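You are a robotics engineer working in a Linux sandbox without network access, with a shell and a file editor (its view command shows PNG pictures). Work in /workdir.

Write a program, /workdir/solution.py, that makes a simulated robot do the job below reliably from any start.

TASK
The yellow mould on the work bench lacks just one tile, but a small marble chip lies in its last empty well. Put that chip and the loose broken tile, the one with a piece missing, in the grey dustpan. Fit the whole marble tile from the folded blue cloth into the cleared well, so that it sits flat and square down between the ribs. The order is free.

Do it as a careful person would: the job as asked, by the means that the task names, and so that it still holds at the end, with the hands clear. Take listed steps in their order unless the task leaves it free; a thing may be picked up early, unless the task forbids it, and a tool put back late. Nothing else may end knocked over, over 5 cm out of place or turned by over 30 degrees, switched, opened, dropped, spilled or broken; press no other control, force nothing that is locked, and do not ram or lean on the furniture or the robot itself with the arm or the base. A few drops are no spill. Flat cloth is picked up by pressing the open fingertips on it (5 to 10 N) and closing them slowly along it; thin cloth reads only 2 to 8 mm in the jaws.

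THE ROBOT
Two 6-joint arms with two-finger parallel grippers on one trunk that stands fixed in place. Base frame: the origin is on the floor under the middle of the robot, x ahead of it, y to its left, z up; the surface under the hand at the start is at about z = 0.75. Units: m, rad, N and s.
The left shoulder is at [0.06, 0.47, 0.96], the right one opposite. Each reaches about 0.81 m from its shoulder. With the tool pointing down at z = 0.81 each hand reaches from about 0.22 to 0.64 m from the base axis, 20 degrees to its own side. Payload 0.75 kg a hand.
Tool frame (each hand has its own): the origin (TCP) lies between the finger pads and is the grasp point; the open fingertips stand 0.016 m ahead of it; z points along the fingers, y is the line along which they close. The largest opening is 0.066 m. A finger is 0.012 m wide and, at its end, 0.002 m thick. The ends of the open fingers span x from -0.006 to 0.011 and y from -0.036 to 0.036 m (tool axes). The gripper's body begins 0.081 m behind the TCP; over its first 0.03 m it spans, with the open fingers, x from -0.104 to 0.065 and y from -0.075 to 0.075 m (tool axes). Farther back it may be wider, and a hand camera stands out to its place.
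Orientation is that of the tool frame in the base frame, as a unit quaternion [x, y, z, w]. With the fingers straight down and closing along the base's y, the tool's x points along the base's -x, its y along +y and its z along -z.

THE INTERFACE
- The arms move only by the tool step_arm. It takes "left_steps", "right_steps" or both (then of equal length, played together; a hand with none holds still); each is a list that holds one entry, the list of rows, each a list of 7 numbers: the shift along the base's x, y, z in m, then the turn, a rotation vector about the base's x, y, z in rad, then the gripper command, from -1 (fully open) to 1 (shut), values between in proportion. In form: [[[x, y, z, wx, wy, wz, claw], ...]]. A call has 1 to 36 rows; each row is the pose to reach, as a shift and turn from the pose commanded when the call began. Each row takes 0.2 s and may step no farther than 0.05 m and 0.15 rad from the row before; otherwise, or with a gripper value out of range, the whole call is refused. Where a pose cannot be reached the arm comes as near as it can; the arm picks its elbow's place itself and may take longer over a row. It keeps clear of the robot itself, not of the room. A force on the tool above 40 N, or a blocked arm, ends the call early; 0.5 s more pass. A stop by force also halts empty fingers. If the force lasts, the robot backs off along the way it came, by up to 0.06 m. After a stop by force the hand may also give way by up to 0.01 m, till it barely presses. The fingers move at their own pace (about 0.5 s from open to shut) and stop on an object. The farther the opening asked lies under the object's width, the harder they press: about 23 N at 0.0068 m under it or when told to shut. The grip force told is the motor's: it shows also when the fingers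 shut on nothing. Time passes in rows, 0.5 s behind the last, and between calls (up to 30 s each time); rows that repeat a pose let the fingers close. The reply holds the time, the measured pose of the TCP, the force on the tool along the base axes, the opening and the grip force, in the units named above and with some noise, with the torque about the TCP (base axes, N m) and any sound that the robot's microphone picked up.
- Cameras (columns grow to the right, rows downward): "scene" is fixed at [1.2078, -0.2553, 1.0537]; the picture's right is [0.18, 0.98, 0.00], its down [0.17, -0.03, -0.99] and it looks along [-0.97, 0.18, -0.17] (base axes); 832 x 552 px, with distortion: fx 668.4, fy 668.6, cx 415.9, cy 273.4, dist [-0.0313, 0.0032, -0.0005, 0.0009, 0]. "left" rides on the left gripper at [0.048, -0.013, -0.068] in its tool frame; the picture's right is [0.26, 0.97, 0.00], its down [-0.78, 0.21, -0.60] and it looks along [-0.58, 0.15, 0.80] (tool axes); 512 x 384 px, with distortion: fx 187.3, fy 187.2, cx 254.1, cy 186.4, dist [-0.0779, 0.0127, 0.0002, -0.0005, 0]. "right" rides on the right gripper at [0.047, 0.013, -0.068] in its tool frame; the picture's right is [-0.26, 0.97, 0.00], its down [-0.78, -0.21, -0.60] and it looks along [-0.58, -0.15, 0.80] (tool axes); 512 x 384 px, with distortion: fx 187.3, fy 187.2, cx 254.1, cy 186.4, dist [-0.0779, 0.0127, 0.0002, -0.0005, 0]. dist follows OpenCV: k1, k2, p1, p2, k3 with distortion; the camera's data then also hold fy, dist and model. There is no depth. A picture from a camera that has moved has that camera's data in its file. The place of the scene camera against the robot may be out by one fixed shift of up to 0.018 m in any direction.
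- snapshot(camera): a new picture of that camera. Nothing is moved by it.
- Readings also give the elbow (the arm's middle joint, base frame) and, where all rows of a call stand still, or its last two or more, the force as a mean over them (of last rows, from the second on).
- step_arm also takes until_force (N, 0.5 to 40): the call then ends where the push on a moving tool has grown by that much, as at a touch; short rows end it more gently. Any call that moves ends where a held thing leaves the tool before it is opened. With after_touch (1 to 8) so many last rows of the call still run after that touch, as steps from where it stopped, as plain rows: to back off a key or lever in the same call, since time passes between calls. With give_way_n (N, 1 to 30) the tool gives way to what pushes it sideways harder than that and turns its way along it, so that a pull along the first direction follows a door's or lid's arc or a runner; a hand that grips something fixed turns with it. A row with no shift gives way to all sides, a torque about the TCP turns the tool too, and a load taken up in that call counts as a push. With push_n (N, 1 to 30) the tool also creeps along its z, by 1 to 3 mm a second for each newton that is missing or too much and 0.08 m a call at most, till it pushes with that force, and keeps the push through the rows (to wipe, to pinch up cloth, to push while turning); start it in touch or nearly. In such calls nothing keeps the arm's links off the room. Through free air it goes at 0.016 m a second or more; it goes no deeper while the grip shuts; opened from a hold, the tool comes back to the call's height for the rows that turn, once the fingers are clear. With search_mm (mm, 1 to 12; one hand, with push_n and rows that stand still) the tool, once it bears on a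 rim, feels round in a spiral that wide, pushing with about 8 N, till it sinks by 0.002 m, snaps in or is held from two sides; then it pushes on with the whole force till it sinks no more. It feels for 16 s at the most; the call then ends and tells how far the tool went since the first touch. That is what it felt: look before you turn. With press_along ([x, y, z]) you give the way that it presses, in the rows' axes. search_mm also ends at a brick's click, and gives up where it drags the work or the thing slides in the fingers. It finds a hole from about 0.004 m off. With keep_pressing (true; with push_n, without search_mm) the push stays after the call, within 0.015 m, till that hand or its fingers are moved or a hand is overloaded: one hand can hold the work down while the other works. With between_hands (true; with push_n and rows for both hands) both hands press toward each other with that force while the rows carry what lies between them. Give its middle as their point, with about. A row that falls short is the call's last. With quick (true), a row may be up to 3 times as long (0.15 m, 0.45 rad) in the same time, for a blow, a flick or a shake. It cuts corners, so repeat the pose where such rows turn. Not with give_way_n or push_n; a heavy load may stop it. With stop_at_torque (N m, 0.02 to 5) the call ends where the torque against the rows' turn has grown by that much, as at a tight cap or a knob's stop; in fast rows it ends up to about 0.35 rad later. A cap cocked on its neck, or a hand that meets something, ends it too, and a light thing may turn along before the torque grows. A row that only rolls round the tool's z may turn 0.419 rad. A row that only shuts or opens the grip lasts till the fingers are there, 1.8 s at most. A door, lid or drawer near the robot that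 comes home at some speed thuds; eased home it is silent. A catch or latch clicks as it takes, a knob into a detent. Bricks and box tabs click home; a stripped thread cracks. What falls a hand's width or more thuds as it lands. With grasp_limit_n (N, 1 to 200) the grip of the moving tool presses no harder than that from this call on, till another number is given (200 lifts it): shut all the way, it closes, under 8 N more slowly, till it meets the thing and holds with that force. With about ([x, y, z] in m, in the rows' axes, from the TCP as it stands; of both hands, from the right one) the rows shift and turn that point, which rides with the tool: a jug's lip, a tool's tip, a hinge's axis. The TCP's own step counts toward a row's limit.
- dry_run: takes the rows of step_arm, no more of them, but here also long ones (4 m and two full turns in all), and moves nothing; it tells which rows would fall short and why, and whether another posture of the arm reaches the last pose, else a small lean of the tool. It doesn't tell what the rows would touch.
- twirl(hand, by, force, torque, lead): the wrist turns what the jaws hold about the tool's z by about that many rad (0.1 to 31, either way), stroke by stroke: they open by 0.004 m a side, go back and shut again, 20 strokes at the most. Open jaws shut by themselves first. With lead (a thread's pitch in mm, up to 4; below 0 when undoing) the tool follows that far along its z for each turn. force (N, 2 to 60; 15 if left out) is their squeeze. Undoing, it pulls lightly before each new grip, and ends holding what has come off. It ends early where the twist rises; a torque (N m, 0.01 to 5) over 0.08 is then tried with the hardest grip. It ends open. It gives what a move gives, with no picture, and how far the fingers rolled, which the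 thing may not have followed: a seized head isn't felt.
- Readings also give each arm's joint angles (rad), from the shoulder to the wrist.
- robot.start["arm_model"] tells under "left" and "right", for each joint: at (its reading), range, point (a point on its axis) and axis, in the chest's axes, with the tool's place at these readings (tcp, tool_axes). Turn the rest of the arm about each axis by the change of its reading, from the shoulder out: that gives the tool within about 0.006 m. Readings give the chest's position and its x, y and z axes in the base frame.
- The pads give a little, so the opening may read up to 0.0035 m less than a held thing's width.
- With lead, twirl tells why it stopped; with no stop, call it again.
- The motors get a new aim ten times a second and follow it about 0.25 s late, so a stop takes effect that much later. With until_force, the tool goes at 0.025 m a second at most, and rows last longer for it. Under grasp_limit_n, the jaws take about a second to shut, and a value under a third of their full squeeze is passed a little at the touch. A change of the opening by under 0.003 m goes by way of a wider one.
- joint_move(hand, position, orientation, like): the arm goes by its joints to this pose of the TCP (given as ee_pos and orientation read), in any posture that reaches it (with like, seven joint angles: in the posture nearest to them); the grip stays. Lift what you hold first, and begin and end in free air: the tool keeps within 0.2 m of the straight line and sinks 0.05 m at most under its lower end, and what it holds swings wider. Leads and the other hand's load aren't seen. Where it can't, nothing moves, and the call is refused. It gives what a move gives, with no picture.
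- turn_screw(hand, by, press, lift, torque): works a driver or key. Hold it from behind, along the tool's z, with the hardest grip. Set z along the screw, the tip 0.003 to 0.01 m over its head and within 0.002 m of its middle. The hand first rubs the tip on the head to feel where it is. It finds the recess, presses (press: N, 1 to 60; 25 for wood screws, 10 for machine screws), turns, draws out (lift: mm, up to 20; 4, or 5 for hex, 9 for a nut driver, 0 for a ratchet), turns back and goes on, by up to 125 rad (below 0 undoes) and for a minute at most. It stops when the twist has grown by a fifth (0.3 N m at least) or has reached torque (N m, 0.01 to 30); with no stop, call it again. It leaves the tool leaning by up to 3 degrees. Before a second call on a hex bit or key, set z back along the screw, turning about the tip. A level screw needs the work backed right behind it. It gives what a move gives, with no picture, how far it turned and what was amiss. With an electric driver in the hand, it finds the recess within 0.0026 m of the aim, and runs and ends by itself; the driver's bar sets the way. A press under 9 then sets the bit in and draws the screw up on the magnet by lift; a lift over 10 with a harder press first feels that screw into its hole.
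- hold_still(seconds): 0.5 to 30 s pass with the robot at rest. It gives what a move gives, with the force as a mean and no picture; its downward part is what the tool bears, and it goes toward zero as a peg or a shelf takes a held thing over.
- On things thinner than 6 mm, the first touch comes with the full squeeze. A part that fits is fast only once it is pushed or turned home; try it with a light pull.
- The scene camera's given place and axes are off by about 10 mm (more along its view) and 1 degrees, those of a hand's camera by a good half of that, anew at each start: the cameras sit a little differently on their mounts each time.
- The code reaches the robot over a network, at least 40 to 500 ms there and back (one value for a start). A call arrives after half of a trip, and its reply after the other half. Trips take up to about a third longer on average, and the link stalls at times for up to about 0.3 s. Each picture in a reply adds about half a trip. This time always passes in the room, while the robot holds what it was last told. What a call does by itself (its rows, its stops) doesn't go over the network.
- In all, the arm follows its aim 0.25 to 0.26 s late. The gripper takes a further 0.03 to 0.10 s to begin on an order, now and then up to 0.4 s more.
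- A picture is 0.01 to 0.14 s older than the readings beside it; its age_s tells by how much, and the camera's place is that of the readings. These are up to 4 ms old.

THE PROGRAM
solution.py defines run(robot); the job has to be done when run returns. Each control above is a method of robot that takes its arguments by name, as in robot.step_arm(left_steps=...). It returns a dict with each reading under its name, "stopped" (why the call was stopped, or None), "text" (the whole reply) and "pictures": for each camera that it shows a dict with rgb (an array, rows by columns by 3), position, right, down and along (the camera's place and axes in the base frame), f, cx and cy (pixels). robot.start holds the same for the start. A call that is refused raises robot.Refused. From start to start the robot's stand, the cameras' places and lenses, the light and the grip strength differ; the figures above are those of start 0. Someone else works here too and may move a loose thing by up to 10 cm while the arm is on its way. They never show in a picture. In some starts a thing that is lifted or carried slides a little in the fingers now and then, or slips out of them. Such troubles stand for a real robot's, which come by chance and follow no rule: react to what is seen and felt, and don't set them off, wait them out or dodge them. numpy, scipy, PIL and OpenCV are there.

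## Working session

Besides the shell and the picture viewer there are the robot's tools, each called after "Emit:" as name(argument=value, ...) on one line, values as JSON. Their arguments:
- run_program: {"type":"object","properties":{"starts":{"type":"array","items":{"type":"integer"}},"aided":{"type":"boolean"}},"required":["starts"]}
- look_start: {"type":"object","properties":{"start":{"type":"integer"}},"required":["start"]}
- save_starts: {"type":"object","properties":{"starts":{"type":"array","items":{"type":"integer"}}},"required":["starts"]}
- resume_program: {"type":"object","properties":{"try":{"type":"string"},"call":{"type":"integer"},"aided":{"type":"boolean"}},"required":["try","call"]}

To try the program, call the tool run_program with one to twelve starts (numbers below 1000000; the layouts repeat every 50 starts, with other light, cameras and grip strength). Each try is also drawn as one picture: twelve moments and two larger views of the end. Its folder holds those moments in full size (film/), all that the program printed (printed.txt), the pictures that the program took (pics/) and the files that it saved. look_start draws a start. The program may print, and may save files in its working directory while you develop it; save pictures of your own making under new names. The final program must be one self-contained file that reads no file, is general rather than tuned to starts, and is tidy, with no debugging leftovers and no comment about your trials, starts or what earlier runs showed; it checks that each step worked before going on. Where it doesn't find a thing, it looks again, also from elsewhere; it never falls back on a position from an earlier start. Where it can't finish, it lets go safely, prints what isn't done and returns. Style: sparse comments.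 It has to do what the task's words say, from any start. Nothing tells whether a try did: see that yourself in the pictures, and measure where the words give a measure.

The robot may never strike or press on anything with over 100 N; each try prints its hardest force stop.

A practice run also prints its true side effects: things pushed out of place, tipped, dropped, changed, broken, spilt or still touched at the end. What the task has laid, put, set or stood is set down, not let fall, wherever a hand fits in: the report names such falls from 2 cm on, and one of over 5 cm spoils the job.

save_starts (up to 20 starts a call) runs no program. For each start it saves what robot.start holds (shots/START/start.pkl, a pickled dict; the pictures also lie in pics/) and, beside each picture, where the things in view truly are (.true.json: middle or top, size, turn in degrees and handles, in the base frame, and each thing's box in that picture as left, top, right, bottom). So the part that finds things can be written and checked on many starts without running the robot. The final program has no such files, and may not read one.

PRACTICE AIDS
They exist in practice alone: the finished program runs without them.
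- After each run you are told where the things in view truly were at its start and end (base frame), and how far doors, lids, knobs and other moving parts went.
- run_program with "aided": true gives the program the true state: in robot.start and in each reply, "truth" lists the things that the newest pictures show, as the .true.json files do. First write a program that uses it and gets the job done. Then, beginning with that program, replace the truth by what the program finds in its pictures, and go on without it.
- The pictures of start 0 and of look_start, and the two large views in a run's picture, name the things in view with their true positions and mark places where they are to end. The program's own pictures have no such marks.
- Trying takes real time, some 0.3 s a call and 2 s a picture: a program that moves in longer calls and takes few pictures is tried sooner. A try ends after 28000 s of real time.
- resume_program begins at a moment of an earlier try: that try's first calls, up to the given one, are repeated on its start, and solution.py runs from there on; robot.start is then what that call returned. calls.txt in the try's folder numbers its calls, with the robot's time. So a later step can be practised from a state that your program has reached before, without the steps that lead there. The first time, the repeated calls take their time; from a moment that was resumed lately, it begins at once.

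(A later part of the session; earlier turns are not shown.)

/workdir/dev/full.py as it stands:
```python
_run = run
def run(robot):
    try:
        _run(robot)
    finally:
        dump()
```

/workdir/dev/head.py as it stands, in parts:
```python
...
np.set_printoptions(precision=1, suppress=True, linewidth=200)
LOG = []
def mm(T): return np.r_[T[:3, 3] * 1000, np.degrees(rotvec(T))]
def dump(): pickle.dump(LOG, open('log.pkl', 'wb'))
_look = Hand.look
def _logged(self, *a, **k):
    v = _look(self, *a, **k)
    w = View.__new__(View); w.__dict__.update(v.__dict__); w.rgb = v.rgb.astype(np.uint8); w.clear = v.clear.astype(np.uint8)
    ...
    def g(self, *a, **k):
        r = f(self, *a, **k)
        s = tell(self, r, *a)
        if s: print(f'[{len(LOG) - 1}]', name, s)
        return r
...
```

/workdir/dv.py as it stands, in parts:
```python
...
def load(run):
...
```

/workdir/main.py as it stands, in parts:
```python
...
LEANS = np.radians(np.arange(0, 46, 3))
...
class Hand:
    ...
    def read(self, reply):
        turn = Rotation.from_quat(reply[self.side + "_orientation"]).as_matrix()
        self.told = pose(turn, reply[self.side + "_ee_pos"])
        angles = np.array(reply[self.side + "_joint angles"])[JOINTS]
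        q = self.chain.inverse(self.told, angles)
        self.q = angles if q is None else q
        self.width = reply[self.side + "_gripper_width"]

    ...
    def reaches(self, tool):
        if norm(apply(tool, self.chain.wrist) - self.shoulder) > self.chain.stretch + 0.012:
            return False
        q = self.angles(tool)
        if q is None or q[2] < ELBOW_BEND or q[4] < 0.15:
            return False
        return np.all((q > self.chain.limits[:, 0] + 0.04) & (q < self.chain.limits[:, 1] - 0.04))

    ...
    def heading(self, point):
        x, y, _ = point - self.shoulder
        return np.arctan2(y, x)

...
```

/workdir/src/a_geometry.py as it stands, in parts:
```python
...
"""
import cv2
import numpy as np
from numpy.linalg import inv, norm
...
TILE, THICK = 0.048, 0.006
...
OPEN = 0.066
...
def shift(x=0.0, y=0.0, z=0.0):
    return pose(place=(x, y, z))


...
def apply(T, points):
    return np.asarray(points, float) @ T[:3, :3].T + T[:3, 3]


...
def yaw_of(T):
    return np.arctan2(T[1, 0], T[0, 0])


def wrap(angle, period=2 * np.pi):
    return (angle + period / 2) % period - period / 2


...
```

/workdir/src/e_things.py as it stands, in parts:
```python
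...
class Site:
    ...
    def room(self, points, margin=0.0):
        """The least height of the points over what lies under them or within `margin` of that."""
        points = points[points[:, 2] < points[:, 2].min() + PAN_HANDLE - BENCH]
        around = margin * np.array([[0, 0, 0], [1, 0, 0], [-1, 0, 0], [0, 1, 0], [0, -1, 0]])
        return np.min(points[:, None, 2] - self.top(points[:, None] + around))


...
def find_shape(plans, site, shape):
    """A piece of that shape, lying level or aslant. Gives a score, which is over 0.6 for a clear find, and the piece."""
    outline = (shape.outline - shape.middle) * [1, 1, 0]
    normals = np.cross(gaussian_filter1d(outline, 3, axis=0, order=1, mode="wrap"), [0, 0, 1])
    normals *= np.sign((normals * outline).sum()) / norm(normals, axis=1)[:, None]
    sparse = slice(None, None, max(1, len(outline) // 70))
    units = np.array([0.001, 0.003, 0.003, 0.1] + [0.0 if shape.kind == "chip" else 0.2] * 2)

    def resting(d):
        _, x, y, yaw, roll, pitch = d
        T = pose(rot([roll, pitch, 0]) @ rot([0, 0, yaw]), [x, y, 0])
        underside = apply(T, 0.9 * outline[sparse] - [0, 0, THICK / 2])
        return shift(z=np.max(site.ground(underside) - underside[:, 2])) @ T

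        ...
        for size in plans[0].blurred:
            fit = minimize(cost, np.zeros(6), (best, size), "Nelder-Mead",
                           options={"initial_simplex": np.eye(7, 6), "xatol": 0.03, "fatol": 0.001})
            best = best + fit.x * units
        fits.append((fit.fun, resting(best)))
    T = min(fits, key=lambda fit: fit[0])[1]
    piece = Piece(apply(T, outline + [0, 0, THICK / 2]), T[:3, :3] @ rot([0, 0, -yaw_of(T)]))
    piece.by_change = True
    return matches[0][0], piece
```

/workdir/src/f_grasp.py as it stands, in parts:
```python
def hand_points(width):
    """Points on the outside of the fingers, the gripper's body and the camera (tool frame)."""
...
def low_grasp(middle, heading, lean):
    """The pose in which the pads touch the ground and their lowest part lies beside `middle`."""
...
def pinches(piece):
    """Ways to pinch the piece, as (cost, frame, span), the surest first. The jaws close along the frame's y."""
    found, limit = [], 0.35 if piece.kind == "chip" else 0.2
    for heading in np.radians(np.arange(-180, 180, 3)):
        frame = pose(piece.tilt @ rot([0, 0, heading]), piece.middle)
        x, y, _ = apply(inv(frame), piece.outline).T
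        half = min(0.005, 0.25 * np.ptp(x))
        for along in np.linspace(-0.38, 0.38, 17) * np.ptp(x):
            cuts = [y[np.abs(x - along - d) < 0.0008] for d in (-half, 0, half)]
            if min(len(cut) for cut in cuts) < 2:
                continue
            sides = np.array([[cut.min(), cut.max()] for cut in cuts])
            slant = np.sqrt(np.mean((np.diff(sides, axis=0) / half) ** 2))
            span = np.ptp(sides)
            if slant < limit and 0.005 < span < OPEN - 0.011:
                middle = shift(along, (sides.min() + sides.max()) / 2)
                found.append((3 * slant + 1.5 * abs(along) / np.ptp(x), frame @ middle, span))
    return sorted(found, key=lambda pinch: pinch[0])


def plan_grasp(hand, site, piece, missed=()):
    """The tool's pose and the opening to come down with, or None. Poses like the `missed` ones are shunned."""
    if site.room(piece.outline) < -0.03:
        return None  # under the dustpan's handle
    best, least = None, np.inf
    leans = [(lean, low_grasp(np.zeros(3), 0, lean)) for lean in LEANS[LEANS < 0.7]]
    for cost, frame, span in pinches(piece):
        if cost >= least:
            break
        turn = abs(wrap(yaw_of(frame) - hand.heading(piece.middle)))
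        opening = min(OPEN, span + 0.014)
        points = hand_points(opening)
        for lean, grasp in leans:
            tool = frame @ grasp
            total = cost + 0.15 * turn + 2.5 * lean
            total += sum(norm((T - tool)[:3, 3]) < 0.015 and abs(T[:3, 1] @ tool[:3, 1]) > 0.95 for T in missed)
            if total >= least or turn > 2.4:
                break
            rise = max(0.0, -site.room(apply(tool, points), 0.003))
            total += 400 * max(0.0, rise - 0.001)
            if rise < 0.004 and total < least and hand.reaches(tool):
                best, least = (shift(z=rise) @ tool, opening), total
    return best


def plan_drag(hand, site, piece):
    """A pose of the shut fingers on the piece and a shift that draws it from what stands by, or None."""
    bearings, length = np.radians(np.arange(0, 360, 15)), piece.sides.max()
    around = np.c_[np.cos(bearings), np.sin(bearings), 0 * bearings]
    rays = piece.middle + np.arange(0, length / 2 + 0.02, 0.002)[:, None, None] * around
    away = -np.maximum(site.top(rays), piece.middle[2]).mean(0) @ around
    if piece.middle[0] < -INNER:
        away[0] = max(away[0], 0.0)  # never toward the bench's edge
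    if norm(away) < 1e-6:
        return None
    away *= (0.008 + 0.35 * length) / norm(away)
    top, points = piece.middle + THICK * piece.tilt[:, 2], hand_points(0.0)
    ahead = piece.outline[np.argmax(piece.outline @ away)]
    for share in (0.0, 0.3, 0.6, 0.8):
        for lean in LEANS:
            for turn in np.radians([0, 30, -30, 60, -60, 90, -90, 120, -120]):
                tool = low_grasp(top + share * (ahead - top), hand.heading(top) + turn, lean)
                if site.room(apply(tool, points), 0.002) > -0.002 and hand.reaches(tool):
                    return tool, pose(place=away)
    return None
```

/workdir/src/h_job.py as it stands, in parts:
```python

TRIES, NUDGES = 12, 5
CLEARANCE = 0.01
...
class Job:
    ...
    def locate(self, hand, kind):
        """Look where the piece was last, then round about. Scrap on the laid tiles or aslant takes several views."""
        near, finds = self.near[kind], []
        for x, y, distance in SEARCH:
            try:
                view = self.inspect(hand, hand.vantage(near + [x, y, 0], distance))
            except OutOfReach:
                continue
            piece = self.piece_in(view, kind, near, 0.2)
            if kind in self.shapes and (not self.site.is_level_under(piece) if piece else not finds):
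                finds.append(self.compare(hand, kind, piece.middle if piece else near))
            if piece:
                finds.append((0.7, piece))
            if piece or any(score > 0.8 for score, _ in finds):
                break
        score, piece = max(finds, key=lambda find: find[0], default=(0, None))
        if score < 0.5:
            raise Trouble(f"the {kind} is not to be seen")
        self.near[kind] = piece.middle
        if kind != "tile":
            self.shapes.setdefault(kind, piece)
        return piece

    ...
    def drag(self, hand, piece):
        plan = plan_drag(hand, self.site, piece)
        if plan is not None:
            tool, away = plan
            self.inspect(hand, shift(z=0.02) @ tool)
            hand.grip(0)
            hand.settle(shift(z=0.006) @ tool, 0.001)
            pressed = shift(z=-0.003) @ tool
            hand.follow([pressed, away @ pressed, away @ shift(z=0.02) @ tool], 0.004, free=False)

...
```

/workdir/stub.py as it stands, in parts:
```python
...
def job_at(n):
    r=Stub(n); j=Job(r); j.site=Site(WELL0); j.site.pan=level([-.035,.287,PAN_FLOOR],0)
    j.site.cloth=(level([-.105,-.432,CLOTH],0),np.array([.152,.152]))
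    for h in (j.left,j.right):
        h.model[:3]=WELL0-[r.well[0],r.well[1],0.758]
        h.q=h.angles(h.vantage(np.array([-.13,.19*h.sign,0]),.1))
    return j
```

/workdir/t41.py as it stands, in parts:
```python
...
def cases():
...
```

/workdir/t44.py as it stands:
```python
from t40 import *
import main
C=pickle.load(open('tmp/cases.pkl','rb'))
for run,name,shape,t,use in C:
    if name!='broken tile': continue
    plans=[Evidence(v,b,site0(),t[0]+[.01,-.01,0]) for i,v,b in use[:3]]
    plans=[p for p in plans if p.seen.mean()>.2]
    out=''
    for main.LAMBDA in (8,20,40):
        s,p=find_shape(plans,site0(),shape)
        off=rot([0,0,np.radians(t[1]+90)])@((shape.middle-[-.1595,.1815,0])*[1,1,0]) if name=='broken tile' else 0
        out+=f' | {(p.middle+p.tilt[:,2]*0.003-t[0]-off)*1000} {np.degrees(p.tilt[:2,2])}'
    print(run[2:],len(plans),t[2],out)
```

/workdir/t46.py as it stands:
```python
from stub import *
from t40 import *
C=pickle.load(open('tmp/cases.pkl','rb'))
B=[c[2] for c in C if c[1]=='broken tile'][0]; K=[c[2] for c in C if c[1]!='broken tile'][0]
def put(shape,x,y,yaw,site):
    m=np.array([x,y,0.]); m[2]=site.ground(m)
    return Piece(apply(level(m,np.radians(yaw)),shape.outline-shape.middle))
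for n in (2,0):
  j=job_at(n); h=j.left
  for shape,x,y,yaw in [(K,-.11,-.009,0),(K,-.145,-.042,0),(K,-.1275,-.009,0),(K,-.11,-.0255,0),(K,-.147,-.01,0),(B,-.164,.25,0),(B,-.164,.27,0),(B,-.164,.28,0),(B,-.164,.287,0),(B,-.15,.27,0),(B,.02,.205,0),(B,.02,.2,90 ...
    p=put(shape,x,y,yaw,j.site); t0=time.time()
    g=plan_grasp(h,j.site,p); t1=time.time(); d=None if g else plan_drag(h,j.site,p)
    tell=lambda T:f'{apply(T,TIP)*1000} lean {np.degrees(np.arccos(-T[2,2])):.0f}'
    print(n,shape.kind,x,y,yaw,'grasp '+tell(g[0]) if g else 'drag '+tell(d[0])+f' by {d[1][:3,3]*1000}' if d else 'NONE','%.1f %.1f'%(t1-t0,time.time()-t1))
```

```bash
cd /workdir && python3 - <<'EOF'
s=open('src/f_grasp.py').read()
s=s.replace("found.append((3 * slant + 1.5 * abs(along) / np.ptp(x), frame @ middle, span))",
            "cost = 3 * slant + 1.5 * abs(along) / np.ptp(x) + 1.5 * span / piece.sides.min()\n                found.append((cost, frame @ middle, span))")
a=s.index('def plan_grasp'); b=s.index('def plan_drag')
s=s[:a]+'''def plan_grasp(hand, site, piece, missed=()):
    """The tool's pose and the opening to come down with, or None. Poses like the `missed` ones are shunned."""
    if site.room(piece.outline) < -0.03:
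        return None  # under the dustpan's handle
    best, least = None, np.inf
    leans = [(lean, low_grasp(np.zeros(3), 0, lean)) for lean in LEANS[LEANS < 0.7]]
    for (penalty, slack, margin), (cost, frame, span) in product(APPROACHES, pinches(piece)):
        turn = abs(wrap(yaw_of(frame) - hand.heading(piece.middle)))
        cost += penalty + 0.15 * turn
        if cost >= least or turn > 2.4:
            continue
        opening = min(OPEN, span + slack)
        points = hand_points(opening)
        for lean, grasp in leans:
            tool, total = frame @ grasp, cost + 2.5 * lean
            total += sum(norm((T - tool)[:3, 3]) < 0.015 and abs(T[:3, 1] @ tool[:3, 1]) > 0.95 for T in missed)
            if total >= least:
                break
            rise = max(0.0, -site.room(apply(tool, points), margin))
            total += 400 * max(0.0, rise - 0.001)
            if rise < 0.004 and total < least and hand.reaches(tool):
                best, least = (shift(z=rise) @ tool, opening), total
    return best


'''+s[b:]
s='''

# Ways to come down round a piece: a cost, the jaws' slack and the fingers' distance from other things.
APPROACHES = [(0.0, 0.014, 0.003), (0.8, 0.008, 0.001)]
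'''+s
s=s.replace("away *= (0.008 + 0.35 * length) / norm(away)","away *= (0.012 + 0.35 * length) / norm(away)")
open('src/f_grasp.py','w').write(s)
s=open('src/a_geometry.py').read()
s=s.replace('import cv2\n','from itertools import product\n\nimport cv2\n')
open('src/a_geometry.py','w').write(s)

s=open('src/e_things.py').read()
s=s.replace("underside = apply(T, 0.9 * outline[sparse] - [0, 0, THICK / 2])","underside = apply(T, (outline - 0.003 * normals)[sparse] - [0, 0, THICK / 2])")
s=s.replace("Gives a score, which is over 0.6 for a clear find, and the piece.","Gives a score, over 1 for a clear find, and the piece.")
s=s.replace("    return matches[0][0], piece","    return matches[0][0] / (0.75 if shape.kind == \"chip\" else 0.5), piece")
open('src/e_things.py','w').write(s)
s=open('src/h_job.py').read()
s=s.replace("finds.append((0.7, piece))","finds.append((1.0, piece))").replace("if piece or any(score > 0.8 for score, _ in finds):","if any(score >= 1 for score, _ in finds):").replace("if score < 0.5:","if score < 0.75:")
s=s.replace("TRIES, NUDGES = 12, 5","TRIES, NUDGES = 18, 5")
open('src/h_job.py','w').write(s)

s=open('dev/head.py').read()
s=s.replace("LOG = []\n","LOG = []\n_print, TRACE = print, []\ndef print(*a):\n    line = ' '.join(map(str, a)); TRACE.append(line)\n    if not line.startswith(('[', ' ')): _print(line[:110])\n")
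s=s.replace("def dump(): pickle.dump(LOG, open('log.pkl', 'wb'))","def dump():\n    pickle.dump(LOG, open('log.pkl', 'wb')); open('trace.txt', 'w').write('\\n'.join(TRACE) + '\\n')")
open('dev/head.py','w').write(s)
EOF
python3 build.py dev/head.py dev/full.py && python3 -c "import solution" && python3 t46.py && python3 t44.py | cut -c1-60 && cat > t47.py <<'EOF'
from stub import *
from t40 import *
C=pickle.load(open('tmp/cases.pkl','rb'))
K={c[0]:c[2] for c in C if c[1]!='broken tile'}
for n in range(6):
  j=job_at(n); h=j.left; out=[]
  for shape in K.values():
    t0=time.time(); g=plan_grasp(h,j.site,shape)
    out.append(f'op {g[1]*1000:.0f} lean {np.degrees(np.arccos(-g[0][2,2])):.0f} hd {np.degrees(wrap(yaw_of(g[0])+np.pi)):.0f} {time.time()-t0:.1f}s')
  print(n,' | '.join(out))
EOF
python3 t47.py
```

```text
2 chip -0.11 -0.009 0 drag [-110.   -9.    1.] lean 0 by [-12.2 -11.1   0. ] 3.1 0.0
2 chip -0.145 -0.042 0 grasp [-145.2  -41.4    0. ] lean 12 2.3 0.0
2 chip -0.1275 -0.009 0 grasp [-127.3  -10.8   -5. ] lean 0 0.5 0.0
2 chip -0.11 -0.0255 0 grasp [-109.4  -26.    -4. ] lean 9 2.6 0.0
2 chip -0.147 -0.01 0 drag [-147.  -10.    1.] lean 0 by [  8.8 -13.9   0. ] 2.9 0.0
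2 broken tile -0.164 0.25 0 drag [-163.7  251.3   -0.9] lean 12 by [  0. -29.   0.] 0.7 0.0
2 broken tile -0.164 0.27 0 drag [-174.3  254.8   -0.7] lean 15 by [  0. -29.   0.] 0.0 0.3
2 broken tile -0.164 0.28 0 drag [-177.7  260.    -0.1] lean 21 by [  0. -29.   0.] 0.0 0.5
2 broken tile -0.164 0.287 0 NONE 0.0 0.3
2 broken tile -0.15 0.27 0 drag [-160.3  254.8   -0.7] lean 15 by [ -2.4 -28.9   0. ] 0.0 0.3
2 broken tile 0.02 0.205 0 grasp [ 25.  218.7  -3. ] lean 0 0.1 0.0
2 broken tile 0.02 0.2 90 grasp [ 24.3 193.1  -3. ] lean 0 0.1 0.0
2 chip 0.02 0.182 0 grasp [ 20.2 182.4  -1.4] lean 18 0.9 0.0
2 broken tile -0.192 0.1 0 grasp [-198.9   95.7   -8. ] lean 0 0.1 0.0
2 broken tile -0.185 0.1 180 grasp [-178.1  104.3   -8. ] lean 0 0.1 0.0
0 chip -0.11 -0.009 0 drag [-107.8  -12.1    3.6] lean 30 by [-12.2 -11.1   0. ] 1.8 0.1
0 chip -0.145 -0.042 0 drag [-142.9  -45.4    3.8] lean 33 by [ 6.9 14.9  0. ] 1.8 0.1
0 chip -0.1275 -0.009 0 grasp [-127.5  -13.4   -0.9] lean 36 0.8 0.0
0 chip -0.11 -0.0255 0 drag [-107.7  -28.8    3.8] lean 33 by [-16.5   0.    0. ] 1.9 0.1
0 chip -0.147 -0.01 0 drag [-145.4  -12.4    3.1] lean 24 by [  8.8 -13.9   0. ] 1.8 0.0
0 broken tile -0.164 0.25 0 drag [-163.8  251.    -1.2] lean 9 by [  0. -29.   0.] 0.4 0.0
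0 broken tile -0.164 0.27 0 drag [-174.4  254.5   -0.9] lean 12 by [  0. -29.   0.] 0.0 0.2
0 broken tile -0.164 0.28 0 drag [-177.9  259.6   -0.4] lean 18 by [  0. -29.   0.] 0.0 0.3
0 broken tile -0.164 0.287 0 NONE 0.0 0.3
0 broken tile -0.15 0.27 0 drag [-160.4  254.5   -0.9] lean 12 by [ -2.4 -28.9   0. ] 0.0 0.2
0 broken tile 0.02 0.205 0 grasp [ 25.1 212.9  -1.1] lean 21 0.2 0.0
0 broken tile 0.02 0.2 90 grasp [ 24.3 188.7   0.1] lean 36 0.3 0.0
0 chip 0.02 0.182 0 grasp [ 20.2 179.4   0.1] lean 36 1.9 0.0
0 broken tile -0.192 0.1 0 grasp [-198.9   95.7   -8. ] lean 0 0.1 0.0
0 broken tile -0.185 0.1 180 grasp [-178.1  104.3   -8. ] lean 0 0.1 0.0
8_start4 2 0  | [-2.3 -0.4  0. ] [-0. -0.] | [-2.3 -0.4  0. 
8_start4 2 0  | [-2.3 -1.   0.4] [0.2 1.2] | [-2.3 -1.   0.4
8_start4 2 0  | [-1.6 -0.   0.2] [ 0.5 -0.6] | [-1.6 -0.   0
8_start6 2 0  | [-0.8  0.1  0. ] [-0.  0.] | [-0.8  0.1  0. 
8_start6 2 0  | [-1.5 -0.1  0. ] [-0.  0.] | [-1.5 -0.1  0. 
8_start7 2 0  | [-0.5  0.7  0. ] [0. 0.] | [-0.5  0.7  0. ] 
8_start7 2 0  | [-2.8  0.3  0.3] [0.  1.1] | [-2.8  0.3  0.3
8_start7 2 0  | [-2.7  1.   0.1] [-0.2 -0. ] | [-2.7  1.   0
1_start20 1 19  | [-1.8  1.1 -2.4] [-20.3   0.5] | [-1.8  1.
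1_start20 3 0  | [0.5 1.  0.1] [-0.   0.2] | [0.5 1.  0.1] [
1_start21 1 22  | [-2.3  0.3 -2.6] [-23.5  -0. ] | [-2.3  0.
1_start22 2 18  | [-0.9  1.  -0.9] [-14.4  -1.9] | [-0.9  1.
1_start23 3 19  | [-1.6 -0.8 -1.1] [-16.6  -1.1] | [-1.6 -0.
0 op 22 lean 39 hd -90 1.7s | op 22 lean 36 hd -87 1.4s | op 21 lean 39 hd -90 1.3s | op 22 lean 36 hd -87 1.2s | op 21 lean 36 hd -87 1.2s
1 op 21 lean 0 hd -102 0.1s | op 21 lean 0 hd -108 0.1s | op 20 lean 0 hd -102 0.1s | op 21 lean 0 hd -99 0.1s | op 20 lean 0 hd -105 0.1s
2 op 21 lean 3 hd -102 0.1s | op 21 lean 3 hd -108 0.1s | op 20 lean 3 hd -102 0.1s | op 21 lean 3 hd -99 0.1s | op 20 lean 3 hd -105 0.1s
3 op 21 lean 27 hd -96 0.5s | op 21 lean 27 hd -99 0.7s | op 21 lean 24 hd -93 0.5s | op 21 lean 27 hd -99 0.5s | op 20 lean 24 hd -96 0.6s
4 op 21 lean 30 hd -96 0.5s | op 21 lean 30 hd -99 0.7s | op 21 lean 27 hd -93 0.5s | op 21 lean 30 hd -99 0.5s | op 20 lean 30 hd -96 0.6s
5 op 21 lean 12 hd -96 0.2s | op 21 lean 15 hd -108 0.2s | op 20 lean 15 hd -102 0.2s | op 21 lean 12 hd -96 0.2s | op 20 lean 12 hd -96 0.2s
```

```bash
cd /workdir && python3 - <<'EOF'
s=open('src/f_grasp.py').read()
s=s.replace('''    best, least = None, np.inf
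    leans''','''    best, least, most_rise = None, np.inf, 0.0025 if piece.kind == "chip" else 0.004
    leans''')
s=s.replace('''            tool, total = frame @ grasp, cost + 2.5 * lean
            total += sum(norm((T - tool)[:3, 3]) < 0.015 and abs(T[:3, 1] @ tool[:3, 1]) > 0.95 for T in missed)
            if total >= least:
                break
''','''            tool = frame @ grasp
            misses = sum(norm((T - tool)[:3, 3]) < 0.015 and abs(T[:3, 1] @ tool[:3, 1]) > 0.95 for T in missed)
            total = cost + 2.5 * lean + 0.7 * misses
            if total >= least or misses > 1:
                break
''').replace("if rise < 0.004 and total","if rise < most_rise and total")
open('src/f_grasp.py','w').write(s)
s=open('src/h_job.py').read()
s=s.replace('''        plan = plan_drag(hand, self.site, piece)
''','''        plan = plan_drag(hand, self.site, piece)
        self.missed.clear()
''')
open('src/h_job.py','w').write(s)
EOF
python3 build.py dev/head.py dev/full.py && python3 -c "import solution"
```

```text
(no output)
```

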